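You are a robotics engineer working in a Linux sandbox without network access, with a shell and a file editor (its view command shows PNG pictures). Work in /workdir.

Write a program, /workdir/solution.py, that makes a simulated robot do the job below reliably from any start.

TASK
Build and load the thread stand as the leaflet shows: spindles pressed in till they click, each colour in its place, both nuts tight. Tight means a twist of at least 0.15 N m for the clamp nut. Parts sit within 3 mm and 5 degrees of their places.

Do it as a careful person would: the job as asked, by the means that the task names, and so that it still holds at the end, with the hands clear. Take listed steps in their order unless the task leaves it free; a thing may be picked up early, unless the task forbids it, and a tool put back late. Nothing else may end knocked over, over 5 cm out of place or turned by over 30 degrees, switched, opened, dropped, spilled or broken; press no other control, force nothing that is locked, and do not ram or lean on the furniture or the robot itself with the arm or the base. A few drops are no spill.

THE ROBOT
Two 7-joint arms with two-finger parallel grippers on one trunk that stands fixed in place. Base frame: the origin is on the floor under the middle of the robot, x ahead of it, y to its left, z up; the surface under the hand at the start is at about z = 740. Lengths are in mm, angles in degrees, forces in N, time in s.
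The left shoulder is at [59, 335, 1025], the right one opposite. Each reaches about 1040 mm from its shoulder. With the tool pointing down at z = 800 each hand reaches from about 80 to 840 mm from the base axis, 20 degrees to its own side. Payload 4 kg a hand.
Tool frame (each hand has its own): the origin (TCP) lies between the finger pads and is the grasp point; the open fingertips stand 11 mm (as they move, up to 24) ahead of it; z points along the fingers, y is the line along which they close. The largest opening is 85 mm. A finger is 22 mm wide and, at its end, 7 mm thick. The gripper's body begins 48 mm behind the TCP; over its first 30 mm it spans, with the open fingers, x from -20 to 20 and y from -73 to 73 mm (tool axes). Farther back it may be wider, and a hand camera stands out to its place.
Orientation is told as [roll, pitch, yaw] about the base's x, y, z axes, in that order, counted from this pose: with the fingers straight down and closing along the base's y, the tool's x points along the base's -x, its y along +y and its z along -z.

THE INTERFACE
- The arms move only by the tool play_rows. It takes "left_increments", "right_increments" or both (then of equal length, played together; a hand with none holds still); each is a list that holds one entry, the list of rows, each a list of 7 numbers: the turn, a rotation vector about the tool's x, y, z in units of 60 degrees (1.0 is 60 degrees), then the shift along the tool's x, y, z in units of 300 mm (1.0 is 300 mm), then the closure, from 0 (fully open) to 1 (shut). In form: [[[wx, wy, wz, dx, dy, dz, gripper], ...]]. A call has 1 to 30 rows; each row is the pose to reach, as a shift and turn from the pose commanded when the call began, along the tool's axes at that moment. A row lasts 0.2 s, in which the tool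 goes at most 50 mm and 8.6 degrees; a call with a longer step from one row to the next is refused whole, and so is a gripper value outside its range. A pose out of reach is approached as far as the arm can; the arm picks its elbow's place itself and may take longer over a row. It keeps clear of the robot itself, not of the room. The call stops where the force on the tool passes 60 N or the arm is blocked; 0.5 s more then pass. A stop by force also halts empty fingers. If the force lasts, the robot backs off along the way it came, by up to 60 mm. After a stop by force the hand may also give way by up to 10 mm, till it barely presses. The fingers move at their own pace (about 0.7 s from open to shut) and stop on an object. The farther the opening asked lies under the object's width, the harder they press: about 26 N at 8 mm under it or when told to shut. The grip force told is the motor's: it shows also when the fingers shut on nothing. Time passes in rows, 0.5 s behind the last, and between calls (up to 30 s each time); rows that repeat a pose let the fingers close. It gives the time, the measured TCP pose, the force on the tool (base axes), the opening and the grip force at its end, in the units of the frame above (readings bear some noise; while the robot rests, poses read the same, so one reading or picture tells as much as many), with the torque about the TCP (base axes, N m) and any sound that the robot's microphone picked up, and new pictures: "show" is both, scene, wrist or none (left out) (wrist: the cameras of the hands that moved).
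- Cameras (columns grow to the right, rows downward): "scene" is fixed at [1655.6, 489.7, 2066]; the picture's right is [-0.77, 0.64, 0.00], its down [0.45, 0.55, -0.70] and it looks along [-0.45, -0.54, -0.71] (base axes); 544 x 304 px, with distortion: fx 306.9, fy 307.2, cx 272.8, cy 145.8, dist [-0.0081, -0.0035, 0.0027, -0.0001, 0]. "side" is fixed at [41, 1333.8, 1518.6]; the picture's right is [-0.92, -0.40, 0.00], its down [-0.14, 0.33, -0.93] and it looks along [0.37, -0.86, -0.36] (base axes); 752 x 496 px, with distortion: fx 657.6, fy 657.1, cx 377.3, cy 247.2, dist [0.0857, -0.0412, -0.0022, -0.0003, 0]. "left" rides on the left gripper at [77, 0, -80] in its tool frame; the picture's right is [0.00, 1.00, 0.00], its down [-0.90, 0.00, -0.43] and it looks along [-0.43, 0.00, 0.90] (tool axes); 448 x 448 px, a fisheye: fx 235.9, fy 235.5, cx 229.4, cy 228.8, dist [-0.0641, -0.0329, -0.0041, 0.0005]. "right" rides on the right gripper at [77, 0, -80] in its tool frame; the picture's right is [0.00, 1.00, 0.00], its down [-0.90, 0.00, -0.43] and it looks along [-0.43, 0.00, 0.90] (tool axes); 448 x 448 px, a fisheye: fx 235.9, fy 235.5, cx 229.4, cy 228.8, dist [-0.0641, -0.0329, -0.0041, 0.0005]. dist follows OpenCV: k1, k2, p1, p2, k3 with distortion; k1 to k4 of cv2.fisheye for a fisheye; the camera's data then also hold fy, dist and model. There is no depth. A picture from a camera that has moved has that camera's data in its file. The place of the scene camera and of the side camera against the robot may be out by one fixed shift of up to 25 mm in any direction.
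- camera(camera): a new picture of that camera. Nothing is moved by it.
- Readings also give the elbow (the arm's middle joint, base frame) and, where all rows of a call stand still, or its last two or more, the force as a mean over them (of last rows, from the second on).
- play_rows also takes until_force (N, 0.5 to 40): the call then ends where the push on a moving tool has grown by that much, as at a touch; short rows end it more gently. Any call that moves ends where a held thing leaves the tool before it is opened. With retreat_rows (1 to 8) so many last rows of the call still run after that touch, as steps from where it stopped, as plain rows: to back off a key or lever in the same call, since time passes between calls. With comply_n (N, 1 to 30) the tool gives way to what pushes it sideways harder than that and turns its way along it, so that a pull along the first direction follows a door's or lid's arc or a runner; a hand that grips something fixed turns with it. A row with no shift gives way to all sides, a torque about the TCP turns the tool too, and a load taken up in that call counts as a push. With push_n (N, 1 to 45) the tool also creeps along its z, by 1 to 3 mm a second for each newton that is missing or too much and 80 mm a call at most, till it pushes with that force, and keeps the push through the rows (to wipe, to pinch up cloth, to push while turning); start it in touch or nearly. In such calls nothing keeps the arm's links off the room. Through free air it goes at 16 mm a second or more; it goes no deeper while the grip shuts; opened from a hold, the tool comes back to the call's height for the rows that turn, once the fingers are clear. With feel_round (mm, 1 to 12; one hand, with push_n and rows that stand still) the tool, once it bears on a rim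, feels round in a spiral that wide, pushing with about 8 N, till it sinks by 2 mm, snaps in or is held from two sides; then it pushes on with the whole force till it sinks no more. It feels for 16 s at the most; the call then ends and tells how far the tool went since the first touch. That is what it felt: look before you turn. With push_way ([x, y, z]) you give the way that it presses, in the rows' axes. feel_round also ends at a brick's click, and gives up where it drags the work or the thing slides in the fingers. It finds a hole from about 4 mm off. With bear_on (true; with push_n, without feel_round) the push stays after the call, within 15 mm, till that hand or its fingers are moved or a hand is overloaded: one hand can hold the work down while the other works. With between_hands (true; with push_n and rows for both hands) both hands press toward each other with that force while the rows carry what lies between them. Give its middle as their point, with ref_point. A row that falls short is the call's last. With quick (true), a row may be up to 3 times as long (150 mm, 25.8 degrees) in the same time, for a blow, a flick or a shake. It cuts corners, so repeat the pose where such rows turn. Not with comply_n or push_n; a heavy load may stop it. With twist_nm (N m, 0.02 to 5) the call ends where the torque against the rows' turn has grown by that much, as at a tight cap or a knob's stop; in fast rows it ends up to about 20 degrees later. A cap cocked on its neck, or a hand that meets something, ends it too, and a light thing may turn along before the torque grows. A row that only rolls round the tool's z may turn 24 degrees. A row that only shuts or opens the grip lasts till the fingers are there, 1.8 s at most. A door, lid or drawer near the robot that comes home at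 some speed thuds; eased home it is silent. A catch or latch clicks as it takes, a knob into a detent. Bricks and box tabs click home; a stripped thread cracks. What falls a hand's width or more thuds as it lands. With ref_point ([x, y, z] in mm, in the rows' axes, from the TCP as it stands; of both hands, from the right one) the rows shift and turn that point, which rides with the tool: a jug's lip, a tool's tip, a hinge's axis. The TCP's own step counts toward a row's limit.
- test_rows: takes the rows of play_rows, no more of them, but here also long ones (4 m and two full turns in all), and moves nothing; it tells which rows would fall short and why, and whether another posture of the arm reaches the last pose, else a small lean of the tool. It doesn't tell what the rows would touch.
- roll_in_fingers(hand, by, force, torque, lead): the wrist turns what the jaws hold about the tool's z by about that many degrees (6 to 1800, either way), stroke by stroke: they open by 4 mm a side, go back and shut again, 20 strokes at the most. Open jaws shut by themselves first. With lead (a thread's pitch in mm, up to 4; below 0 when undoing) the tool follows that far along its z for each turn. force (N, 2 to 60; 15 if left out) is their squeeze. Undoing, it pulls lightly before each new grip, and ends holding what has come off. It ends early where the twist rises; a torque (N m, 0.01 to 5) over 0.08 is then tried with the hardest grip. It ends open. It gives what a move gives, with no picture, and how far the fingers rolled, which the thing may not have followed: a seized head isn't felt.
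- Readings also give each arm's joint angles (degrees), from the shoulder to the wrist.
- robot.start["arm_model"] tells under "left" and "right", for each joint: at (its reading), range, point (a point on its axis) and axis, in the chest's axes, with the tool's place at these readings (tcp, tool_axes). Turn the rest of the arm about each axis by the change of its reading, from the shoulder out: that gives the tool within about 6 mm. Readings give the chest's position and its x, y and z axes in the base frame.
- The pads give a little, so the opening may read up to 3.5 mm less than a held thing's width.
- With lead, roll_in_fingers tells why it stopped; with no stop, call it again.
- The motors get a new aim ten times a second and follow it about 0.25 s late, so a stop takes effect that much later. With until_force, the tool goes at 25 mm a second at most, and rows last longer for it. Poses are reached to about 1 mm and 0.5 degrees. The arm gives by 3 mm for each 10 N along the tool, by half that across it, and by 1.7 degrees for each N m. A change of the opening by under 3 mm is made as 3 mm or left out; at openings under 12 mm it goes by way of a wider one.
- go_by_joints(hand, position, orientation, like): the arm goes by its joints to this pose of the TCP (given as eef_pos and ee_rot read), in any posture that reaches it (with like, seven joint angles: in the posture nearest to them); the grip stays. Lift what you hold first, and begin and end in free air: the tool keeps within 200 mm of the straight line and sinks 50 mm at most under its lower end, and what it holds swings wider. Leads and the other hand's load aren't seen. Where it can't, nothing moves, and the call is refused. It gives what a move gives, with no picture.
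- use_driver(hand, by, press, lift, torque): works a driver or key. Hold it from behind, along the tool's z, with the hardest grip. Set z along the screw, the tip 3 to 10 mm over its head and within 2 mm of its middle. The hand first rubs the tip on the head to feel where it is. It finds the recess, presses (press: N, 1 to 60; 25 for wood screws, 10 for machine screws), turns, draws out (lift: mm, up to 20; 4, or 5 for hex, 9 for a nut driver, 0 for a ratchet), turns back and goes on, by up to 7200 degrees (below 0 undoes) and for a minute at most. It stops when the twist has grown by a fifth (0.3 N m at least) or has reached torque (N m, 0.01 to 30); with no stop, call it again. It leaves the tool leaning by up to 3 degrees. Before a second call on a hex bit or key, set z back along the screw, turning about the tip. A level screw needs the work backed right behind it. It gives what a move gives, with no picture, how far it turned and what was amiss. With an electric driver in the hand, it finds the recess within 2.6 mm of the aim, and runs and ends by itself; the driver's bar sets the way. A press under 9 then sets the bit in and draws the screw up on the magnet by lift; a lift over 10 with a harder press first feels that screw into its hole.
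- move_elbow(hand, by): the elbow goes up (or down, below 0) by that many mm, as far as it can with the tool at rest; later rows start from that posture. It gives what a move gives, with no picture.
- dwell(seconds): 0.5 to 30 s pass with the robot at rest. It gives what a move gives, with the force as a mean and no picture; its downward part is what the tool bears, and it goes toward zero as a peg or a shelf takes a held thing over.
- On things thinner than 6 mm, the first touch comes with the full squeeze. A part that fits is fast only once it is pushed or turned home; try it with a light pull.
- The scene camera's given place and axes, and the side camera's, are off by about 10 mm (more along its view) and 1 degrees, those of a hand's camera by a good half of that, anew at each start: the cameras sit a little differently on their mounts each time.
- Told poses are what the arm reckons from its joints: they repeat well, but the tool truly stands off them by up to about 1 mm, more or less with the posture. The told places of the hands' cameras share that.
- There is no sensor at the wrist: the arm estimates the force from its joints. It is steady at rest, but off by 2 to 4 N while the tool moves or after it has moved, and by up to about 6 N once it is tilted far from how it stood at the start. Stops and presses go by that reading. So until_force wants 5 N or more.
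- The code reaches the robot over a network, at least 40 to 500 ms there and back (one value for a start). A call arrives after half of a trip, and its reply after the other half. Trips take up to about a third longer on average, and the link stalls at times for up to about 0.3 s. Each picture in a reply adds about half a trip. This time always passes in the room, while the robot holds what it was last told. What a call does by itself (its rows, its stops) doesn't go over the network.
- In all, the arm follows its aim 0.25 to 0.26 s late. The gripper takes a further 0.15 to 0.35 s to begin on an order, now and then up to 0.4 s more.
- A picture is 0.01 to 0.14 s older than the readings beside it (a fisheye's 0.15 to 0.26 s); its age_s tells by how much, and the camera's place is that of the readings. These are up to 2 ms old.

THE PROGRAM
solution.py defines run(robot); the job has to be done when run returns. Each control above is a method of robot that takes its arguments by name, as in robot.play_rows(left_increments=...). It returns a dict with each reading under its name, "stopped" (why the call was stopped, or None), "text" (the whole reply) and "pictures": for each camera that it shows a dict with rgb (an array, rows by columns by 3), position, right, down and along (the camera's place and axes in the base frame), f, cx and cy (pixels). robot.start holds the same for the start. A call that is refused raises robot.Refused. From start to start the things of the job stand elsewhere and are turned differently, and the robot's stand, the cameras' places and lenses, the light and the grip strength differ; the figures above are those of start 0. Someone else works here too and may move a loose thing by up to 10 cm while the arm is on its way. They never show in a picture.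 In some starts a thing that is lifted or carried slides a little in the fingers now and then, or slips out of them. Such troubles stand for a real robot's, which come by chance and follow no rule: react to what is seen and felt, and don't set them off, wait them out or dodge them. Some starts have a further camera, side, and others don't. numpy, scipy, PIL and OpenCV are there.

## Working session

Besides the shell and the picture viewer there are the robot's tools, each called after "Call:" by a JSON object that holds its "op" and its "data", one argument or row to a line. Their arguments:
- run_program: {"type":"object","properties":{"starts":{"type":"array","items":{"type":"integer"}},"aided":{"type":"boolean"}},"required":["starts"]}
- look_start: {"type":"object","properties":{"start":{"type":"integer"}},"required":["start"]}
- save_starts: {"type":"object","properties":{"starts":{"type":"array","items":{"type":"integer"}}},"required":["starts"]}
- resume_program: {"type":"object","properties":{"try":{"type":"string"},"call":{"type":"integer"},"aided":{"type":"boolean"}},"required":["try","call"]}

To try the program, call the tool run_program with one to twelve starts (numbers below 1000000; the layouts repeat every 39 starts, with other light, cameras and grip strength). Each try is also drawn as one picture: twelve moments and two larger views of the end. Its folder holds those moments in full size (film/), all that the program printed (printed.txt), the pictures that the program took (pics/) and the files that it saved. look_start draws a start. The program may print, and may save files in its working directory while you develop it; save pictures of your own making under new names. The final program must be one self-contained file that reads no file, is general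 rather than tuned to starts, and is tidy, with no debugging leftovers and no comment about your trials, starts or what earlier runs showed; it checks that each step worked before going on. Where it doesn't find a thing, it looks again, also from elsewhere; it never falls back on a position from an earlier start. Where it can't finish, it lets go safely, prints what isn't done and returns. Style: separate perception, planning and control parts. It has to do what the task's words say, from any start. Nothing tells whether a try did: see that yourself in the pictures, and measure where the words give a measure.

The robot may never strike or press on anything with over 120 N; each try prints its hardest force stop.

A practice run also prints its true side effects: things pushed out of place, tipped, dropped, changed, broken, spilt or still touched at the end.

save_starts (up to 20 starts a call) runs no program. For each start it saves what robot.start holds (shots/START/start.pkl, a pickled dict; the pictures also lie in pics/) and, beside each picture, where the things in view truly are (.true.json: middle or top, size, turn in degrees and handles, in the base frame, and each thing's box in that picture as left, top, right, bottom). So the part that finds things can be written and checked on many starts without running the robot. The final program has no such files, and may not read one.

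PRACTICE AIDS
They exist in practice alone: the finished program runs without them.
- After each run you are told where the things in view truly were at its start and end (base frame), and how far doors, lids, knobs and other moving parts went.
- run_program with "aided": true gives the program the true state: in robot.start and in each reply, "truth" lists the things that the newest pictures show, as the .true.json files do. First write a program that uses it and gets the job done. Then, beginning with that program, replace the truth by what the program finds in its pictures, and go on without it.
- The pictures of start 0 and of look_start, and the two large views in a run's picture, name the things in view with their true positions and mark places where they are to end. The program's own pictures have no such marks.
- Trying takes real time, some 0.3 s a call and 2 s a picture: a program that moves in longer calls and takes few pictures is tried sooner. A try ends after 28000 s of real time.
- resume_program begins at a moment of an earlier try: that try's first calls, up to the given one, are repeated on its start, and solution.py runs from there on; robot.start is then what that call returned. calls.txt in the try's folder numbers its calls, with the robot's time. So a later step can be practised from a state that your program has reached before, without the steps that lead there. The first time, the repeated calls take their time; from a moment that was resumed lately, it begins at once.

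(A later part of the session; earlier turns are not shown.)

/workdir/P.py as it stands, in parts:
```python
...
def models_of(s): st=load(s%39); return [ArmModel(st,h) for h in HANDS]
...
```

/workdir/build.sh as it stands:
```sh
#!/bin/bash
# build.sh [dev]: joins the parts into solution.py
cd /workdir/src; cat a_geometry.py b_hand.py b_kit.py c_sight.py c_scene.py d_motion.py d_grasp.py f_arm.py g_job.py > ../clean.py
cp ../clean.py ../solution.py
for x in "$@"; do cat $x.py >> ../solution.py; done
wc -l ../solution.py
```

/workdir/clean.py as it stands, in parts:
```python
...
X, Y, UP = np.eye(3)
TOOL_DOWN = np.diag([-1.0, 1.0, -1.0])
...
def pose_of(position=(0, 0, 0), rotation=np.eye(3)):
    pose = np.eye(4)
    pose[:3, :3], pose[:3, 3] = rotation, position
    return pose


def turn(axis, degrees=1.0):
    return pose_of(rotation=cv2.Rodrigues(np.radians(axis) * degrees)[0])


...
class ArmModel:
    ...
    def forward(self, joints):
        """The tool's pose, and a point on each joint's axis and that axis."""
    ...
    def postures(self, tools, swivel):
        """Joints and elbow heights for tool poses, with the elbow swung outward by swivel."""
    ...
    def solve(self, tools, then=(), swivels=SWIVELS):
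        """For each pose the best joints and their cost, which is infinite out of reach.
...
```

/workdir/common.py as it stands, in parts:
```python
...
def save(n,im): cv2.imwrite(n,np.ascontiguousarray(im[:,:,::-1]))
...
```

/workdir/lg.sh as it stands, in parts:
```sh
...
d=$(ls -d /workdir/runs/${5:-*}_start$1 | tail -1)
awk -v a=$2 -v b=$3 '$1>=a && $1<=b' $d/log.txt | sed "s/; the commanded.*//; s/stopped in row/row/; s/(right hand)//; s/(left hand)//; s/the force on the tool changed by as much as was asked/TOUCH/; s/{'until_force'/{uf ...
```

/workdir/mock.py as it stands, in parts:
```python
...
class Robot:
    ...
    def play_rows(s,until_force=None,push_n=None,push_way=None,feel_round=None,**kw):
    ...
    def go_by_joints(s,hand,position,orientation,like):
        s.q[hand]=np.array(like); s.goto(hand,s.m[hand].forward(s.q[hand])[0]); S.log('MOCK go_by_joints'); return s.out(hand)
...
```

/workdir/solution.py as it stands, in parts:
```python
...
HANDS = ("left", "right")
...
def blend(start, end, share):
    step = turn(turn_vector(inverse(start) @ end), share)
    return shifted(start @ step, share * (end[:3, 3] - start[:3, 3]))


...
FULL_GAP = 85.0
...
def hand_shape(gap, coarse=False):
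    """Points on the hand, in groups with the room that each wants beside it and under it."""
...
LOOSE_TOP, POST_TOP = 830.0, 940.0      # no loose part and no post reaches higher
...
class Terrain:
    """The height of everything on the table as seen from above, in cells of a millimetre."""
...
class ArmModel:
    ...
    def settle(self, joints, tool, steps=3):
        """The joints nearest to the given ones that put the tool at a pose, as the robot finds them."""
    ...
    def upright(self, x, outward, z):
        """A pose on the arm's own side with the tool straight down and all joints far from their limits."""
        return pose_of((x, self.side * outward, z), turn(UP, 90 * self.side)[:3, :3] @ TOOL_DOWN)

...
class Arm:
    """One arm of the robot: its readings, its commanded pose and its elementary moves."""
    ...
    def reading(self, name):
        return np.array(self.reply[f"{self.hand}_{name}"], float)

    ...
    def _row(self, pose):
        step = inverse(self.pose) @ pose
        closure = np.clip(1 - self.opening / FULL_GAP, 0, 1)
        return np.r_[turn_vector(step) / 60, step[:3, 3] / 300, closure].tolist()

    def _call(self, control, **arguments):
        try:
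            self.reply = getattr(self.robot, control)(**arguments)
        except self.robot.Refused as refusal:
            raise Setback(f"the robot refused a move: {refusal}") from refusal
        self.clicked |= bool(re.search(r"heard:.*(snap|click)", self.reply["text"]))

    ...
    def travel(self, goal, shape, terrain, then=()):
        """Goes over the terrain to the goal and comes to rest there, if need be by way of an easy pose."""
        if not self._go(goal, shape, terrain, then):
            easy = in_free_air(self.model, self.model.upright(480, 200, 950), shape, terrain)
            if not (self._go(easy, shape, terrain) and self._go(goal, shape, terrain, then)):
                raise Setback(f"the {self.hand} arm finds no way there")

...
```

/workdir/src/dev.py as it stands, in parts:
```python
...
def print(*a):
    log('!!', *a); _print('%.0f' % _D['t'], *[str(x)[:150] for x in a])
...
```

View /workdir/runs/017_start94/film/11_542s.png

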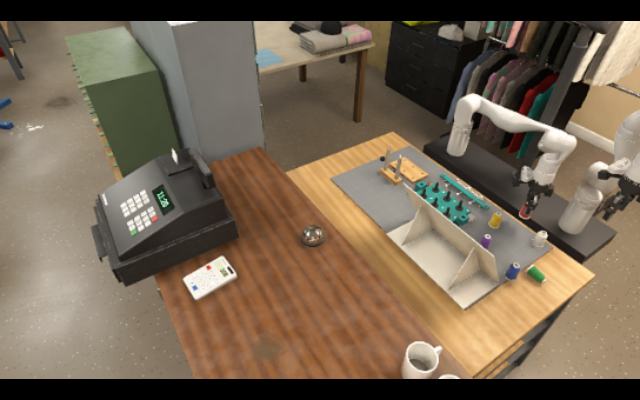

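```bash
cd /workdir && sed -n '280,284p' runs/017_start94/calls.txt | cut -c1-300; cat > t54.py <<'E'
from P import *
M=models_of(16)[1]
for p,yaw in (((278,202,837),120),((267,212,868),123),((278,202,797),120)):
    tool=pose_of(p,turn(UP,yaw)[:3,:3]@TOOL_DOWN)
    for s in M.SWIVELS:
        j,c=M.solve(tool[None],swivels=[s]); j=M.postures(tool[None],s)[0][0]; pts=M.forward(j)[1]
        print(p,s,c.round(1),pts[3].round(),pts[5].round(),j.round())
E
OMP_NUM_THREADS=1 timeout 200 python3 t54.py
```

```text
(278, 202, 837) 0 [0.2] [ 175.  -47. 1314.] [ 274.  203. 1150.] [  69.   47.    2.   75.    0.   59. -127.]
(278, 202, 837) 15 [0.2] [ 226.  -67. 1308.] [ 272.  202. 1151.] [  59.   48.  -18.   75.   17.   61. -139.]
(278, 202, 837) 30 [0.6] [ 275.  -83. 1289.] [ 270.  200. 1152.] [  50.   52.  -36.   75.   33.   65. -149.]
(278, 202, 837) 45 [1.8] [ 319.  -93. 1257.] [ 269.  199. 1153.] [  44.   57.  -53.   75.   47.   72. -158.]
(278, 202, 837) -15 [0.6] [ 126.  -23. 1305.] [ 276.  205. 1149.] [  79.   48.   21.   75.  -17.   61. -115.]
(278, 202, 837) -30 [0.9] [  80.    2. 1283.] [ 278.  206. 1149.] [  88.   52.   40.   75.  -33.   65. -105.]
(267, 212, 868) 0 [0.2] [ 166.  -51. 1321.] [ 263.  213. 1181.] [  70.   45.    2.   71.    0.   64. -126.]
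(267, 212, 868) 15 [0.2] [ 215.  -69. 1316.] [ 261.  211. 1182.] [  60.   46.  -18.   71.   16.   66. -136.]
(267, 212, 868) 30 [0.6] [ 263.  -83. 1298.] [ 259.  210. 1183.] [  52.   50.  -37.   71.   31.   70. -146.]
(267, 212, 868) 45 [1.4] [ 306.  -90. 1268.] [ 258.  209. 1184.] [  46.   55.  -54.   71.   45.   76. -154.]
(267, 212, 868) -15 [0.6] [ 118.  -29. 1313.] [ 265.  215. 1180.] [  80.   46.   22.   71.  -16.   66. -115.]
(267, 212, 868) -30 [0.9] [  74.   -5. 1292.] [ 267.  216. 1179.] [  89.   50.   40.   71.  -31.   70. -105.]
(278, 202, 797) 0 [0.2] [ 181.  -32. 1297.] [ 274.  203. 1111.] [  69.   50.    2.   77.    0.   54. -127.]
(278, 202, 797) 15 [0.2] [ 233.  -53. 1291.] [ 272.  202. 1111.] [  59.   51.  -17.   77.   18.   56. -140.]
(278, 202, 797) 30 [0.6] [ 282.  -71. 1271.] [ 271.  200. 1112.] [  50.   55.  -35.   77.   35.   61. -151.]
(278, 202, 797) 45 [2.] [ 327.  -84. 1238.] [ 269.  199. 1113.] [  44.   60.  -51.   77.   50.   68. -160.]
(278, 202, 797) -15 [0.6] [ 130.   -9. 1288.] [ 276.  205. 1110.] [  79.   51.   21.   77.  -18.   56. -114.]
(278, 202, 797) -30 [0.9] [  83.   15. 1265.] [ 278.  206. 1109.] [  87.   55.   39.   77.  -35.   61. -103.]
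```

View /workdir/start0/pics/000_side.png

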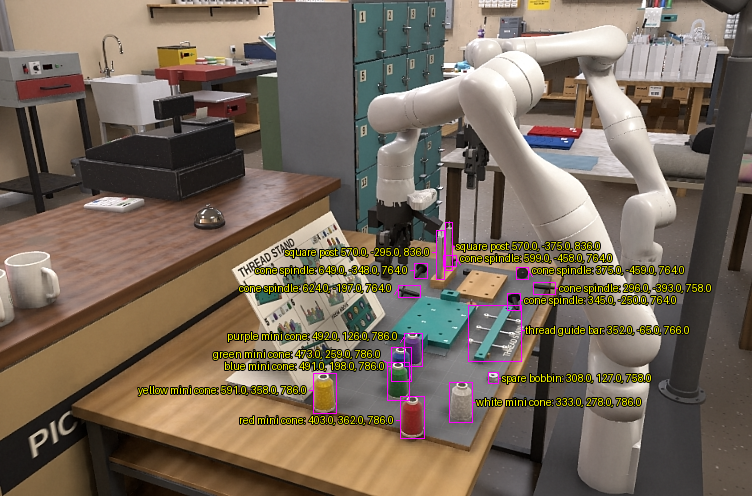

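```bash
cd /workdir && ./build.sh && cp solution.py keep_clean_018.py && cat >> solution.py <<'E'


def run(robot):
    arms = {hand: Arm(robot, hand) for hand in HANDS}
    air = Terrain([], floor=POST_TOP)
    arms["left"].travel(arms["left"].model.upright(330, 480, 1100), hand_shape(FULL_GAP), air)
    print("left elbow", arms["left"].reading("elbow"))
    arm = arms["right"]; model = arm.model
    for z, goal in ((990, (230, 270)), (990, (180, 100)), (990, (160, -100))):
      for swivel in (-30, -15, 0, 20):
        start = pose_of((450, goal[1] - 100, z), turn(UP, 120 if goal[1] > 200 else -30)[:3, :3] @ TOOL_DOWN)
        joints = model.postures(start[None], swivel)[0][0]
        angles = Rotation.from_matrix(start[:3, :3] @ TOOL_DOWN).as_euler("xyz", degrees=True)
        try:
            arm._call("go_by_joints", hand="right", position=start[:3, 3].tolist(), orientation=angles.tolist(), like=model.settle(joints, start).tolist())
        except Setback as s:
            print(swivel, str(s)[:200]); continue
        arm.pose = arm.measured
        end = pose_of((*goal, z - 130), start[:3, :3])
        steps = [blend(arm.pose, end, (i + 1) / 20) for i in range(20)]
        text = robot.test_rows(right_increments=[[arm._row(p) for p in steps]])["text"]
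        found = re.search(r"row (\d+)", text)
        n = int(found[1]) if found else 20
        j = arm.joints
        for p in steps[:n]:
            j = model.settle(j, p)
        pts = model.forward(j)[1]
        print(goal, swivel, "row", n, "elbow", pts[3].round(), "wrist", pts[5].round(), text[:150].replace("\n", " "))
E
```

```text
2143 ../solution.py
```

Call:
{"op": "run_program", "data": {
  "starts": [16],
  "aided": true
}}

```text
start 16: the program ran to its end; ended at 48 s after 25 calls; force stops 0; side effects: none; picture: runs/018_start16/film.png
truly, at the start (base frame, mm): red mini cone middle [278.0, 202.0, 786.0], turned -4.0 degrees; yellow mini cone middle [347.0, 149.0, 786.0], turned 57.0 degrees; blue mini cone middle [516.0, 360.0, 786.0], turned -44.0 degrees; green mini cone middle [431.0, 414.0, 759.0], turned 166.0 degrees; white mini cone middle [280.0, 316.0, 786.0], turned 68.0 degrees; purple mini cone middle [490.0, 208.0, 786.0], turned 63.0 degrees; square post middle [520.0, -295.0, 836.0], turned -90.0 degrees; square post middle [520.0, -375.0, 836.0], turned -90.0 degrees; thread guide bar middle [302.0, -65.0, 766.0], turned -90.0 degrees; spare bobbin middle [228.0, -76.0, 746.0], turned 81.0 degrees; cone spindle middle [237.0, -318.0, 758.0], turned 88.0 degrees; cone spindle middle [605.0, -363.0, 764.0], turned -150.0 degrees; cone spindle middle [509.0, -445.0, 764.0], turned 32.0 degrees; cone spindle middle [613.0, -230.0, 764.0], turned 5.0 degrees; cone spindle middle [583.0, -449.0, 764.0], turned -46.0 degrees; cone spindle middle [392.0, -466.0, 764.0], turned 153.0 degrees
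truly, at the end (base frame, mm): red mini cone middle [278.0, 202.0, 786.0], turned -4.0 degrees; yellow mini cone middle [347.0, 149.0, 786.0], turned 57.0 degrees; blue mini cone middle [516.0, 360.0, 786.0], turned -44.0 degrees; green mini cone middle [431.0, 414.0, 759.0], turned 166.0 degrees; white mini cone middle [280.0, 316.0, 786.0], turned 68.0 degrees; purple mini cone middle [490.0, 208.0, 786.0], turned 63.0 degrees; square post middle [520.0, -295.0, 836.0], turned -90.0 degrees; square post middle [520.0, -375.0, 836.0], turned -90.0 degrees; thread guide bar middle [302.0, -65.0, 766.0], turned -90.0 degrees; spare bobbin middle [228.0, -76.0, 746.0], turned 81.0 degrees; cone spindle middle [237.0, -318.0, 758.0], turned 88.0 degrees; cone spindle middle [605.0, -363.0, 764.0], turned -150.0 degrees; cone spindle middle [509.0, -445.0, 764.0], turned 32.0 degrees; cone spindle middle [613.0, -230.0, 764.0], turned 5.0 degrees; cone spindle middle [583.0, -449.0, 764.0], turned -46.0 degrees; cone spindle middle [392.0, -466.0, 764.0], turned 153.0 degrees
left elbow [  54.8  332.9 1445.9]
(230, 270) -30 row 20 elbow [  75.   14. 1267.] wrist [ 230.  270. 1170.] every row is in reach
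(230, 270) -15 row 20 elbow [1.10e+02 1.00e+00 1.28e+03] wrist [ 230.  270. 1170.] every row is in reach
(230, 270) 0 row 20 elbow [ 149.  -11. 1285.] wrist [ 230.  270. 1170.] every row is in reach
(230, 270) 20 row 20 elbow [ 211.  -26. 1274.] wrist [ 230.  270. 1170.] every row is in reach
(180, 100) -30 row 20 elbow [  19.  -86. 1365.] wrist [ 180.  100. 1170.] every row is in reach
(180, 100) -15 row 20 elbow [  75. -107. 1381.] wrist [ 180.  100. 1170.] every row is in reach
(180, 100) 0 row 20 elbow [ 133. -124. 1385.] wrist [ 180.  100. 1170.] every row is in reach
(180, 100) 20 row 20 elbow [ 205. -140. 1371.] wrist [ 180.  100. 1170.] every row is in reach
(160, -100) -30 row 20 elbow [  21. -214. 1427.] wrist [ 160. -100. 1170.] every row is in reach
(160, -100) -15 row 20 elbow [  74. -243. 1436.] wrist [ 160. -100. 1170.] every row is in reach
(160, -100) 0 row 20 elbow [ 117. -261. 1436.] wrist [ 160. -100. 1170.] every row is in reach
(160, -100) 20 row 20 elbow [ 173. -280. 1427.] wrist [ 160. -100. 1170.] every row is in reach
```

```bash
cd /workdir && python3 -c "
from PIL import Image
im=Image.open('runs/017_start94/film.png'); print(im.size)
w,h=im.size
im.crop((0,int(h*0.55),w,h)).save('v/a.png')"; tail -5 runs/017_start94/calls.txt | cut -c1-200; sed -n 215,240p runs/017_start94/log.txt | cut -c1-150
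```

```text
(1280, 1000)
251 536.5 s play_rows
252 537.9 s play_rows
253 539.3 s play_rows
254 540.8 s play_rows
255 542.2 s play_rows
 456.3     > play r 30  [416.4,-157.3,854.8] [-0.0,60.0,-90.0] F [-0.0,1.0,2.0] gap 12.9 
 457.2     > play r 2  [416.5,-157.4,854.9] [-0.0,60.0,-90.0] F [0.0,2.0,2.0] gap 12.9 
 457.2 hold view 63 NONE [0.0,0.0,0.0] 0.0 true-seen [0.5,0.2,-2.3] tilt 1/0
 460.7     > play r 13 {'until_force': 10.0} [415.6,-156.9,813.0] [0.0,60.0,-90.0] F [1.0,2.0,3.0] gap 12.9 ["stopped in row 13 (right hand): the forc
 460.7 height 2.3
 460.7 height 2.3
 464.5     > play r 16 {'until_force': 25.0} [415.7,-156.2,798.0] [0.0,62.0,-89.0] F [2.0,2.0,24.0] gap 12.9 ['heard: snap']
 465.3     > play r 1  [415.7,-156.0,798.3] [-0.0,61.0,-90.0] F [-0.0,2.0,5.0] gap 12.9 
 466.4     > play r 1  [416.2,-156.3,797.3] [0.0,60.0,-90.0] F [1.0,1.0,3.0] gap 26.5 
 467.9     > play r 4  [416.6,-187.2,850.4] [0.0,60.0,-90.0] F [2.0,2.0,1.0] gap 26.5 
 469.5     > play r 1  [416.0,-187.0,850.1] [0.0,60.0,-90.0] F [2.0,2.0,2.0] gap 85.1 
 469.5 PLAN the bobbin: bobbin left direct cost 4.4 from [230.0,-76.0,746.0] tilt 0 tool 0 0 hold [-6.0,0.0,26.3] w 20.8 34.8 34.8 0.5s real 1162
 473.9     > play r 16  [330.1,-479.2,1100.7] [0.0,-0.0,-90.0] F [1.0,1.0,-0.0] gap 85.1 
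 478.6     > play l 19  [222.2,-75.1,835.7] [0.0,-0.0,-0.0] F [-0.0,0.0,-1.0] gap 85.1 
 478.6 recheck True bobbin view 65 0.79 moved [0.0,-0.3,-0.0] true-seen [-1.7,0.4,-0.0] tilt 0/0
 480.5     > play l 1  [222.1,-75.2,835.7] [0.0,-0.0,-0.0] F [-0.0,0.0,-1.0] gap 35.2 
 481.4     > play l 2  [223.1,-76.2,800.9] [0.0,0.0,-0.0] F [-0.0,1.0,1.0] gap 35.2 
 483.8     > play l 9 {'until_force': 10.0} [223.0,-76.0,765.0] [0.0,0.0,-0.0] F [0.0,2.0,-2.0] gap 35.2 
 484.9     > play l 1  [222.9,-75.8,766.1] [0.0,0.0,-0.0] F [0.0,2.0,-1.0] gap 20.7 
 489.7     > play l 20  [395.2,-199.8,836.8] [0.0,0.0,80.0] F [-0.0,-1.0,-1.0] gap 20.7 
 489.7 hold view 66 change [-0.4,-1.5,-1.4] 0.4 true-seen [-0.0,-0.3,0.8] tilt 0/1
 493.5     > play l 14 {'until_force': 10.0} [395.6,-198.7,790.2] [0.0,-0.0,80.0] F [-0.0,3.0,1.0] gap 20.7 ["stopped in row 14 (left hand): the force
 493.5 height 0.6
 493.5 height 0.6
 494.8     > play l 1  [394.5,-200.2,790.1] [0.0,-0.0,80.0] F [-0.0,-1.0,-1.0] gap 34.7 
 496.3     > play l 4  [394.7,-199.4,860.7] [0.0,0.0,80.0] F [1.0,0.0,-1.0] gap 34.7 
```

View /workdir/v/a.png

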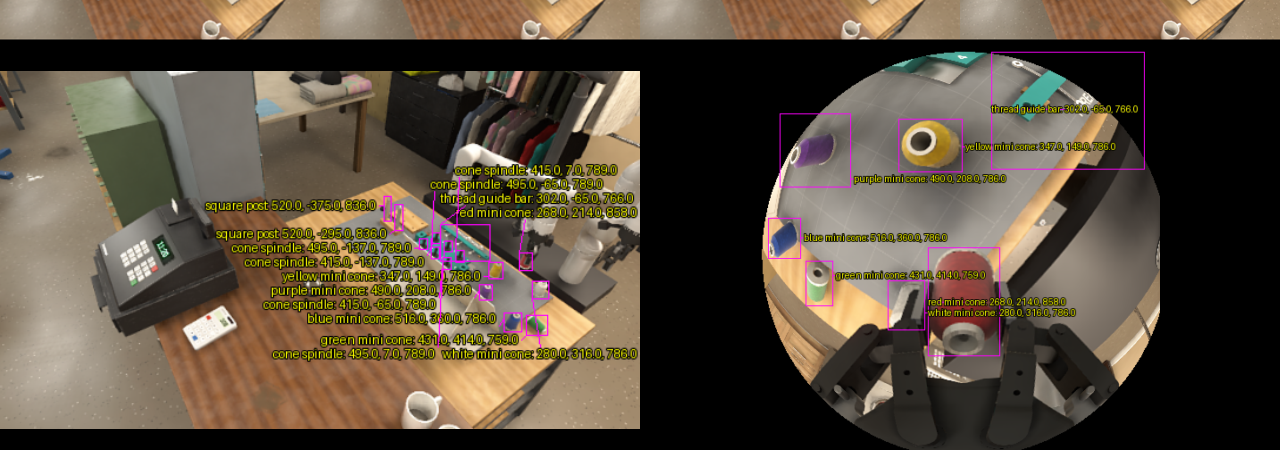

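```bash
cd /workdir && grep -n " 517.3 \| 518.5 " runs/017_start94/calls.txt; cp keep_clean_018.py solution.py && cat >> solution.py <<'E'


def run(robot):
    r = robot.start
    for h in HANDS:
        print(h, r[h + "_elbow"], r[h + "_joint angles"], r[h + "_eef_pos"])
    rows = [[0, 0, 0, 0, 0, -(i + 1) * 10 / 300, 1] for i in range(20)]
    print(robot.test_rows(right_increments=[rows])["text"][:300])
    r = robot.play_rows(left_increments=[[[0, 0, 0, 0, 0, 0, 0]]])
    out = robot.go_by_joints(hand="left", position=[330, 650, 1100], orientation=[0, 0, 90])
    print(out["left_elbow"])
    print(robot.test_rows(right_increments=[rows])["text"][:300])
E
```

```text
238:238 517.3 s play_rows
239:239 518.5 s play_rows
```

Call:
{"op": "resume_program", "data": {
  "try": "runs/017_start94",
  "call": 238,
  "aided": true
}}

```text
start 94: the program ran to its end; ended at 522 s after 4 calls; force stops 0; side effects: ts cone0 is still touched; picture: runs/019_start94/film.png
truly, at the start (base frame, mm): red mini cone middle [278.0, 202.0, 786.0], turned -4.0 degrees; yellow mini cone middle [347.0, 149.0, 786.0], turned 57.0 degrees; blue mini cone middle [516.0, 360.0, 786.0], turned -44.0 degrees; green mini cone middle [431.0, 414.0, 759.0], turned 166.0 degrees; white mini cone middle [280.0, 316.0, 786.0], turned 68.0 degrees; purple mini cone middle [490.0, 208.0, 786.0], turned 63.0 degrees; square post middle [520.0, -295.0, 836.0], turned -90.0 degrees; square post middle [520.0, -375.0, 836.0], turned -90.0 degrees; thread guide bar middle [302.0, -65.0, 766.0], turned -90.0 degrees; spare bobbin middle [228.0, -76.0, 746.0], turned 81.0 degrees; cone spindle middle [237.0, -318.0, 758.0], turned 88.0 degrees; cone spindle middle [605.0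, -363.0, 764.0], turned -150.0 degrees; cone spindle middle [509.0, -445.0, 764.0], turned 32.0 degrees; cone spindle middle [613.0, -230.0, 764.0], turned 5.0 degrees; cone spindle middle [583.0, -449.0, 764.0], turned -46.0 degrees; cone spindle middle [392.0, -466.0, 764.0], turned 153.0 degrees
truly, at the end (base frame, mm): red mini cone middle [278.0, 202.0, 786.0], turned -4.0 degrees; yellow mini cone middle [347.0, 149.0, 786.0], turned 57.0 degrees; blue mini cone middle [516.0, 360.0, 786.0], turned -44.0 degrees; green mini cone middle [431.0, 414.0, 759.0], turned 166.0 degrees; white mini cone middle [280.0, 316.0, 786.0], turned 68.0 degrees; purple mini cone middle [490.0, 208.0, 786.0], turned 63.0 degrees; square post middle [520.0, -295.0, 836.0], turned -90.0 degrees; square post middle [520.0, -375.0, 836.0], turned -90.0 degrees; thread guide bar middle [302.0, -65.0, 766.0], turned -90.0 degrees; spare bobbin middle [397.0, -193.0, 770.0], turned 160.0 degrees; cone spindle middle [415.0, -137.0, 789.0], turned -98.0 degrees; cone spindle middle [415.0, -65.0, 789.0], turned -77.0 degrees; cone spindle middle [495.0, -65.0, 789.0], turned -154.0 degrees; cone spindle middle [495.0, -137.0, 789.0], turned -21.0 degrees; cone spindle middle [495.0, 7.0, 789.0], turned 58.0 degrees; cone spindle middle [415.0, 7.0, 789.0], turned -88.0 degrees
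left [54.0, 338.9, 1445.9] [13.1, -1.6, 41.6, 97.9, 1.0, 83.3, 118.6] [332.2, 480.6, 1099.5]
right [2.0, 87.0, 1011.8] [-83.3, -91.0, -70.1, 75.1, -96.2, 108.9, -82.8] [277.9, 202.0, 798.3]
every row is in reach
[135.0, 404.1, 1432.1]
every row is in reach
```

```bash
cd /workdir && for f in runs/01[0-7]_start*/log.txt; do grep -A4 "left the tool" $f | grep -E "> play|DROP|--" | sed -E 's/^ *([0-9.]+) .*> play (.) ([0-9]+).* gap ([0-9.]+) *(.*left the tool)?.*/\1 g\4 \5/; s/\["stopped in.*/LEFT/; s/.*DROP OFF.*/DROPOFF/' | tr '\n' ' ' | sed "s/--/\n   /g"; grep -q "left the tool" $f && echo " <- $f"; done | cut -c1-150 | head -60; grep -n "move_elbow\|def go_by\|def play_rows\|settle" mock.py
```

```text
 <- runs/011_start0/log.txt
276.9 g0.0 ['hardest press of base, trunk or arm so far: 71 N', 'stops so far: 1', 'stopped in row 12 (right hand): the held thing left the tool 278.5
574.8 g2.5 ['stopped in row 9 (left hand): the held thing left the tool 576.4 g52.8  578.2 g52.8  579.8 g85.1  583.0 g85.1  
    892.9 g0.0 ['stopped in row 12 (right hand): the held thing left the tool 894.7 g27.9  896.5 g27.9  898.3 g84.7  905.0 g84.7   <- runs/014_start5/
823.4 g0.0 ['stops so far: 1, the hardest at 74 N', 'stopped in row 5 (right hand): the held thing left the tool 825.3 g52.5  827.3 g52.5  829.4 g85.2
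951.2 g0.0 ['stopped in row 6 (right hand): the held thing left the tool 952.6 g27.9  954.4 g27.9  957.0 g84.9  962.7 g84.9  
    1660.7 g0.0 ['stopped in row 4 (right hand): the held thing left the tool 1662.5 g39.9  1664.3 g39.9  1666.1 g85.2  1669.2 g85.2   <- runs/016_sta
280.5 g0.0 ['stopped in row 5 (right hand): the held thing left the tool 281.9 g26.7  283.6 g26.7  285.3 g85.3  292.2 g85.3  
    933.3 g20.9 ['stopped in row 11 (left hand): the held thing left the tool DROPOFF 936.9 g0.0  938.8 g53.2  
    1073.3 g0.0 ['stopped in row 4 (right hand): the held thing left the tool 1074.8 g28.0  1076.6 g28.0  1078.5 g84.8  1081.9 g84.8  
    2083.4 g23.2 ['stopped in row 13 (right hand): the held thing left the tool DROPOFF 2086.8 g22.8  2089.1 g22.8   <- runs/016_start45/log.txt
576.2 g21.2 ['stopped in row 5 (left hand): the held thing left the tool DROPOFF 577.8 g0.0 ['stopped in row 2 (left hand): the held thing left the to
262.8 g0.0 ['stopped in row 6 (right hand): the held thing left the tool 264.4 g26.8  266.1 g26.8  268.0 g85.2  271.1 g85.2   <- runs/016_start52/log.
544.3 g0.0 ['stopped in row 11 (right hand): the held thing left the tool 545.9 g26.8  547.6 g26.8  549.2 g84.8  554.0 g84.8  
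    777.1 g0.0 ['stopped in row 7 (left hand): the held thing left the tool 778.7 g52.4  781.0 g52.4  782.5 g85.2  785.8 g85.2   <- runs/016_start58/l
1824.4 g0.0 ['stopped in row 4 (right hand): the held thing left the tool 1826.3 g40.1  1828.3 g40.1  1829.9 g84.7  1832.8 g84.7   <- runs/016_start59
623.4 g5.7 ['stopped in row 13 (right hand): the held thing left the tool DROPOFF 627.3 g5.7  630.8 g5.7  
    1101.7 g5.7 ['stopped in row 13 (right hand): the held thing left the tool DROPOFF 1108.3 g5.7  1111.4 g5.7   <- runs/016_start68/log.txt
364.6 g0.0 ['stopped in row 27 (right hand): the held thing left the tool 366.2 g26.8  367.9 g26.8  369.7 g85.3  372.5 g85.3  
    889.6 g0.0 ['stopped in row 5 (left hand): the held thing left the tool 891.6 g52.5  893.5 g52.5  895.5 g85.3  899.6 g85.3   <- runs/016_start73/l
426.8 g0.0 ['stopped in row 7 (right hand): the held thing left the tool 428.4 g26.7  430.1 g26.7  431.9 g85.3  
    535.2 g0.0 ['stopped in row 5 (right hand): the held thing left the tool 537.0 g48.3  538.8 g48.3  540.3 g85.3  545.0 g85.3  
    833.9 g0.0 ['stopped in row 4 (left hand): the held thing left the tool 835.5 g52.4  837.2 g52.4  838.6 g85.3  842.6 g85.3   <- runs/017_start104/
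535.8 g23.5 ['stopped in row 20 (left hand): the held thing left the tool DROPOFF 542.8 g0.0  544.4 g52.3   <- runs/017_start115/log.txt
52:        s.T[h]=T; s.q[h]=s.m[h].settle(s.q[h],T,2)
64:    def play_rows(s,until_force=None,push_n=None,push_way=None,feel_round=None,**kw):
100:    def go_by_joints(s,hand,position,orientation,like):
```

```bash
cd /workdir && cat sub.py t38.py t52.py; sed -n 40,125p mock.py
```

```text
def sub(p,*pairs):
    s=open(p).read()
    for a,b in zip(pairs[::2],pairs[1::2]):
        assert s.count(a)==1,(p,a,s.count(a)); s=s.replace(a,b)
    open(p,'w').write(s)
from P import *
# t38.py kinds runs... : replays searches for some kinds; tells what is not plain or is lacking
kinds=[KINDS[k] for k in sys.argv[1].split(',')]
for path in sys.argv[2:]:
    try: D=dev(path)
    except Exception: continue
    done=0
    for e in D['events']:
        if e['name']!='search': continue
        sc=scene_of(e); ks=[k for k in kinds if k.name in e['kinds'] and sc.lacking(k)]
        if not ks or len(e['views'])>25 or len(e['views'])>10 and done: continue
        V=[view_of(D,k,sc) for k in e['views']]; done|=len(V)>10; t0=time.time(); n=sum(sc.lacking(k) for k in ks)
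        if len(V)>10:
            nx=[q for q in D['events'] if q['t']>e['t']][:1]
            sc.loose+=[t for t in (scene_of(nx[0]).loose if nx else []) if t.kind not in ks and not t.kind.is_long and t.support>.6]
        F=sc.find_parts(V,ks,e['centre'],e['half'],sc.placed([UNDER_BAR]) if len(V)>10 else ())
        odd=[t for t in F if not is_plain(t)]
        if odd or len(F)<n: print(path[5:].replace('_start',':'),'v',e['views'][0],len(V),'%d/%d'%(len(F),n),' | '.join('%s %s t%.0f az%.0f %.2f'%(t.kind.name,t.middle.round().astype(int).tolist(),t.tilt,angle_about(UP,X,t.pose[:3,2]),t.support) for t in odd),'%.0fs'%(time.time()-t0),flush=True)
from P import *
D=dev(115); ims=[]
for n in (83,142,68):
    e=[e for e in D['events'] if e['name']=='search' and e['views'][0]==n][0]
    sc=scene_of(e); V=[view_of(D,k,sc) for k in e['views']]; k=CONES[0]; o=sc.solids(); R=[]
    for az in range(0,360,30):
        t=Thing(k,resting(k,11,az)); t.pose=shifted(t.pose,np.array([657.6,235.3,788.7])-t.middle); t=settled(t,V,o); R.append(t)
    t=surest(R)[0]; print(n,[round(float(t.support),2) for t in R],t.middle,t.tilt,t.pose[:3,2],is_plausible(t,V,o))
    ims+=[draw(v,[t],r=60,size=300,txt=v.n) for v in V]
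save('v/a.png',montage(ims[:6],3))
        s.o['text']=text+(stopped or ''); s.o['stopped']=stopped; return dict(s.o)
    def place_of(s,t,tol):
        for st in STEPS:
            P=s.B@st.place
            if st.kind is t.kind and norm((t.like(P)-P)[:2,3])<tol and t.like(P)[2,3]<P[2,3]+70 and t.like(P)[2,3]>P[2,3]-8: return P
    def floor(s,t,ter,tol=1.6):
        P=s.place_of(t,tol)
        if P is not None: return t.like(P)[2,3]-P[2,3]-(6 if t.kind is NUT and s.turns.get(t,0)<2100 else 0)
        if t.kind is POST and t.tilt<5 and min(norm((t.pose[:3,3]-(s.B@p)[:3,3])[:2]) for _,p in STORES[:2])<2: return t.pose[2,3]-752
        if t.kind is BAR and t.pose[2,3]<790: return t.pose[2,3]-762
        return ter.room(t.pose[None],[(t.kind.skin,0,0)])[0]
    def goto(s,h,T):
        s.T[h]=T; s.q[h]=s.m[h].settle(s.q[h],T,2)
        if s.held[h]: s.held[h][0].pose=T@s.held[h][1]
    def fall(s,t,scatter=0):
        P=s.place_of(t,1.6)
        if P is not None and not scatter: t.pose=shifted(t.pose,-s.floor(t,None)*UP); return
        if not scatter and (t.kind is BAR or t.kind is POST and t.tilt<5): t.pose=shifted(t.pose,-s.floor(t,s.terrain(t))*UP); return
        k=t.kind; tilt=t.tilt if not(k.reversible and t.tilt>90) else 180-t.tilt; az=angle_about(UP,X,t.pose[:3,2]); ter=s.terrain(t); m=t.middle
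        tilt=rng.choice([106] if k is SPINDLE else [90] if k is POST else k.tilts) if scatter else (0 if tilt<60 else 90) if k.reversible else min(k.tilts,key=lambda a:abs(a-tilt))
        for i in range(500):
            t.pose=shifted(resting(k,tilt,rng.uniform(0,360) if scatter else az,0),(m+rng.normal(0,scatter*(1+i/100),3))*(1,1,0)); g=ter.height(apply(t.pose,k.skin),2*bool(scatter))
            if not scatter or np.ptp(g)<1 and round(g.max()) in(752,770): break
        t.pose=shifted(t.pose,g.max()*UP)
    def play_rows(s,until_force=None,push_n=None,push_way=None,feel_round=None,**kw):
        h='left' if 'left_increments' in kw else 'right'; T0=s.T[h]; rows=kw[h+'_increments'][0]; assert 1<=len(rows)<=30; s.o['time']+=0.8; want=85*(1-rows[-1][6]); text=''
        t=s.held[h][0] if s.held[h] else None; ter=s.terrain(t)
        if t and want>s.gap[h]: s.held[h]=None; s.fall(t); t=None
        if not t:
            if want<s.gap[h]:
                for u in s.things:
                    p=apply(inverse(T0)@u.pose,skin_of(u.kind.solids,2)); tip=fingertip(u.kind.grips[0].width); c=(abs(p[:,0])<11)&(abs(p[:,1])<s.gap[h]/2)&(p[:,2]<tip)&(p[:,2]>tip-37)
                    if c.any() and want<4:
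                        H=inverse(T0)@u.pose; H[1,3]-=(p[c,1].max()+p[c,1].min())/2; s.held[h]=(u,H); want=min((g.width for g in u.kind.grips),key=lambda w:abs(w-np.ptp(p[c,1]))); t=u; ter=s.terrain(u); break
            s.gap[h]=want
        if push_n:
            s.o['time']+=1.2; P=s.place_of(t,4.5 if feel_round else 1.6) if t else None
            if P is not None:
                s.goto(h,shifted(T0,(P-t.like(P))[:3,3]*(1,1,0))); s.goto(h,shifted(s.T[h],-s.floor(t,ter)*UP)); text=''
            return s.out(h,'it sank' if P is not None else None,text)
        for r in rows:
            T=nudged(T0,np.r_[np.array(r[3:6])*300,np.array(r[:3])*60]); d=inverse(s.T[h])@T; v=turn_vector(d)
            assert norm(d[:3,3])<=50 and (norm(v)<=8.6 or norm(v[:2])<0.1 and norm(v)<24),(d,v)
            s.goto(h,T); s.o['time']+=0.2
            if s.m[h].spare(s.q[h])<0: S.log('MOCK joint limit',s.q[h].round())
            if t:
                f=s.floor(t,ter)
                if f<0 and until_force: s.goto(h,shifted(T,-f*UP)); return s.out(h,'the force on the tool changed','heard: snap' if t.kind is SPINDLE and until_force>20 and s.place_of(t,1.6) is not None else '')
                if f<-2.5 and norm(d[:2,3])>1 and d[2,3]>0: S.log('MOCK carried thing hits',round(f,1))
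                if not until_force and len(rows)>4 and rng.random()<trouble*0.01:
                    s.held[h]=None; s.gap[h]=0; s.fall(t,30); S.log('MOCK dropped',t.middle.round(),round(t.tilt)); return s.out(h,'the held thing left the tool')
            f=ter.room(T[None],[(p,0,0) for p,_,_ in hand_shape(round(s.gap[h]))])[0]
            if f<-1 and (norm(d[:2,3])>6 or f>-8 or t): S.log('MOCK hand hits',round(f,1))
        if not t and len(rows)>6 and rng.random()<trouble*0.1:
            u=min(s.things,key=lambda u:norm(u.middle-s.T[h][:3,3]))
            if s.place_of(u,3) is None and u.kind not in(POST,BAR): s.fall(u,45); S.log('MOCK moved',u.kind.name,u.middle.round(),round(u.tilt))
        return s.out(h)
    def roll_in_fingers(s,hand,by,lead=0,torque=None):
        t=min(s.things,key=lambda u:norm(u.middle-s.T[hand][:3,3])); s.held[hand]=None; s.gap[hand]=38; n=min(1000,2170-s.turns.get(t,0)); s.turns[t]=s.turns.get(t,0)+n; s.o['time']+=60
        t.pose=shifted(t.pose,-n/360*UP); s.goto(hand,shifted(s.T[hand],-n/360*lead*UP)); return s.out(hand,'the twist at the wrist rose' if n<1000 else None,f'fingers rolled: {n}\n')
    def go_by_joints(s,hand,position,orientation,like):
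        s.q[hand]=np.array(like); s.goto(hand,s.m[hand].forward(s.q[hand])[0]); S.log('MOCK go_by_joints'); return s.out(hand)
    def camera(s,camera):
        c=dict(s.cam[camera]); T=s.T[camera]; told=T@pose_of(LENS_IN_TOOL,np.array([[0,1,0],[-.9026,0,-.4305],[-.4305,0,.9026]]).T); P=nudged(told,s.mount[camera])
        if camera not in s.rays:
            o=(grid(np.arange(448),np.arange(448))[:,::-1]-(c['cx'],c['cy']))/(c['f'],c['fy']); a=np.linspace(0,1.25,200); th=np.interp(norm(o),a*np.polyval(np.r_[c['dist'][::-1],1],a*a),a)
            s.rays[camera]=np.c_[unit(o)*np.sin(th)[:,None],np.cos(th)]
        W=s.rays[camera]@P[:3,:3].T; e=P[:3,3]; Z=np.where(W[:,2]<-.01,(740-e[2])/W[:,2],1e5); I=np.tile(np.array(COL['wood'],float),(len(W),1))
        L=[(q,COL['dark']) for q in [q.moved(T) for q in finger_ends(s.gap[camera])+finger_links(s.gap[camera])+[PALM]]]
        L+=[(q,COL[c]) for q,c in s.fix]+[(Solid(s.B@q.pose,q.half+(0,0,.3),q.radii),(15,15,15)) for q in BASE.openings]
        for t in s.things:
            L+=[(q.moved(t.pose),COL[t.kind.look]) for q in t.kind.solids]+[(Solid(t.pose@q.pose,q.half+(0,0,.3),q.radii),(15,15,15)) for q in t.kind.openings]
        for q,col in L:
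            d=q.pose[:3,3]-e; r=norm(q.half)/norm(d); i=np.flatnonzero(W@unit(d)>np.sqrt(1-r*r)) if r<1 else np.arange(len(W))
            parts=[q] if not q.radii or q.radii[0]==q.radii[1] else [Solid(q.pose@pose_of((0,0,q.half[2]*(2*k-4)/5)),np.array([rr,rr,q.half[2]/5]),(rr,rr)) for k in range(5) for rr in [q.radii[0]+(q.radii[1]-q.radii[0])*(k+.5)/5]]
            for p in parts:
                z=p.entry(e,W[i]); k=(z<Z[i])&(z>0); j=i[k]; Z[j]=z[k]; loc=apply(inverse(p.pose),e+W[j]*z[k,None]); top=abs(abs(loc[:,2])-p.half[2])<0.01
                I[j]=np.array(col)*np.where(top&(len(parts)==1),1,.8)[:,None]
        im=cv2.GaussianBlur(I.reshape(448,448,3),(0,0),.7)+rng.normal(0,1.5,(448,448,3)); s.o['time']+=.3
        c.update(rgb=np.clip(im,0,255).astype(np.uint8),position=told[:3,3],right=told[:3,0],down=told[:3,1],along=told[:3,2])
        return {'pictures':{camera:c},'truth':[dict(name=NAMES.get(t.kind.name,t.kind.name.replace('cone','mini cone')),centre=t.middle.round(1).tolist(),tilt=round(t.tilt)) for t in s.things]}
r=Robot(seed%39); t=time.time()
if os.environ.get('ORACLE'):
    class V: n=0
    def pic(self,arm): v=V(); v.tool=arm.measured; v.hand=arm.hand; return v
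    def fb(self,v): self.base=r.B; self.loose=[Thing(k,r.B@p) for k,p in STORES]; return True
```

```bash
cd /workdir && grep -B7 -A14 "does not go home" runs/017_start79/log.txt | sed "s/; the commanded.*//; s/stopped in row/row/" | cut -c1-190 | head -40; echo; grep -B3 -A8 "refused" runs/017_start90/log.txt | cut -c1-250 | head -30
```

```text
 255.8     > play r 16  [579.7,-58.1,844.9] [-0.0,60.0,160.0] F [0.0,-0.0,2.0] gap 12.7 
 255.8 hold view 43 NONE [0.0,0.0,0.0] 0.0 true-seen [0.4,-0.3,-1.2] tilt 0/0
 258.9     > play r 13 {'until_force': 10.0} [579.6,-58.5,810.5] [-0.0,60.0,160.0] F [1.0,-1.0,0.0] gap 12.7 ["row 12 (right hand): the force on the tool changed by as much as was asked
 258.9 height 10.8
 269.5     > play r 6 {'push_n': 12.0, 'feel_round': 7.0} [579.6,-59.1,800.2] [-3.0,61.0,157.0] F [0.0,-0.0,2.0] gap 12.7 ['the right tool went since the first touch: [0.4, -0.9, -10.4]', 'r
 269.5 height 0.9
 272.6     > play r 16 {'until_force': 25.0} [578.9,-58.5,799.2] [-3.0,62.0,156.0] F [-3.0,-1.0,4.0] gap 12.7 ["row 13 (right hand): the force on the tool changed by as much as was asked
 272.6 !! Setback with spindle 2: it does not go home
 272.6 PLAN DROP OFF spindle right detour to [678.0,-437.0,764.0] tilt 39 cost 1.2 from [679.0,-457.0,764.0] tilt 106 tool 21 21 hold [19.1,0.0,29.3] w 12.9 26.9 26.9 0.4s real 663
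 279.9     > play r 30  [667.0,-371.2,993.9] [-7.0,-3.0,-125.0] F [-1.0,-0.0,0.0] gap 12.7 
 284.0     > play r 18  [678.3,-432.9,858.2] [-0.0,21.0,-100.0] F [-3.0,-0.0,1.0] gap 12.7 
 284.0 hold view 44 NONE [0.0,0.0,0.0] 0.0 true-seen [-0.7,0.9,1.1] tilt 46/39
 288.1     > play r 17 {'until_force': 10.0} [678.0,-433.3,796.4] [0.0,21.0,-100.0] F [-2.0,0.0,7.0] gap 12.7 
 288.8     > play r 1  [678.1,-433.3,796.6] [0.0,21.0,-100.0] F [-0.0,0.0,2.0] gap 12.7 
 290.2     > play r 1  [678.1,-433.2,796.5] [-0.0,21.0,-100.0] F [-1.0,0.0,1.0] gap 26.9 
 291.7     > play r 4  [675.3,-445.4,864.1] [0.0,21.0,-100.0] F [0.0,0.0,2.0] gap 26.9 
 293.2     > play r 1  [675.4,-445.4,864.2] [0.0,21.0,-100.0] F [0.0,1.0,2.0] gap 85.2 
 293.2 recheck True spindle view 45 1.00 moved [1.2,-3.4,0.2] true-seen [-1.8,0.6,-0.4] tilt 38/39
 293.2 PLAN spindle 2: spindle right direct cost 1.7 from [681.0,-429.0,777.0] tilt 39 tool 11 50 hold [-7.7,0.0,31.9] w 12.9 26.9 26.9 2.1s real 727
 301.8     > play r 30  [680.4,-433.4,862.4] [0.0,-11.0,80.0] F [-0.0,-1.0,0.0] gap 85.2 
 302.5     > play r 1  [680.3,-433.4,862.3] [0.0,-11.0,80.0] F [-0.0,-1.0,0.0] gap 85.2 
 302.5 recheck True spindle view 46 0.99 moved [-1.3,0.0,-0.0] true-seen [-0.5,0.6,-0.4] tilt 38/39

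 578.9     > play l 9 {'until_force': 10.0} [538.0,289.0,778.9] [-0.0,-46.0,-100.0] F [1.0,-1.0,1.0] gap 27.4 
 580.1     > play l 1  [537.9,289.2,780.0] [-0.0,-46.0,-100.0] F [1.0,-0.0,1.0] gap 12.9 
 582.1     > play l 4  [537.0,288.1,867.8] [0.0,-46.0,-100.0] F [3.0,-1.0,1.0] gap 12.9 
 582.1 !! Setback with spindle 6: the robot refused a move: it found no way there; nothing moved
 582.1 PLAN DROP OFF spindle left detour to [470.0,157.0,764.0] tilt 39 cost 1.2 from [534.0,274.0,764.0] tilt 106 tool 21 21 hold [19.9,0.0,29.5] w 12.9 26.9 26.9 0.6s real 1484
 586.8     > play l 16  [470.4,160.8,858.7] [0.0,21.0,-100.0] F [1.0,-1.0,1.0] gap 12.9 
 586.8 hold view 76 change [0.1,0.3,-0.2] 0.3 true-seen [-0.0,-0.6,-0.6] tilt 38/39
 591.4     > play l 17 {'until_force': 10.0} [471.0,160.6,798.6] [0.0,21.0,-100.0] F [1.0,-1.0,3.0] gap 12.9 ["stopped in row 17 (left hand): the force on the tool changed by as much as was asked; the commanded pose now lies on the row's line, as far
 592.6     > play l 1  [471.0,160.6,798.6] [0.0,21.0,-100.0] F [1.0,-1.0,2.0] gap 26.3 
 594.1     > play l 4  [468.3,147.5,866.3] [0.0,21.0,-100.0] F [1.0,-0.0,1.0] gap 26.3 
 595.8     > play l 1  [468.4,147.8,866.1] [0.0,21.0,-100.0] F [1.0,-0.0,1.0] gap 84.7 
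 595.8 recheck True spindle view 77 0.99 moved [0.3,0.1,-0.2] true-seen [0.1,0.0,0.0] tilt 39/39
```

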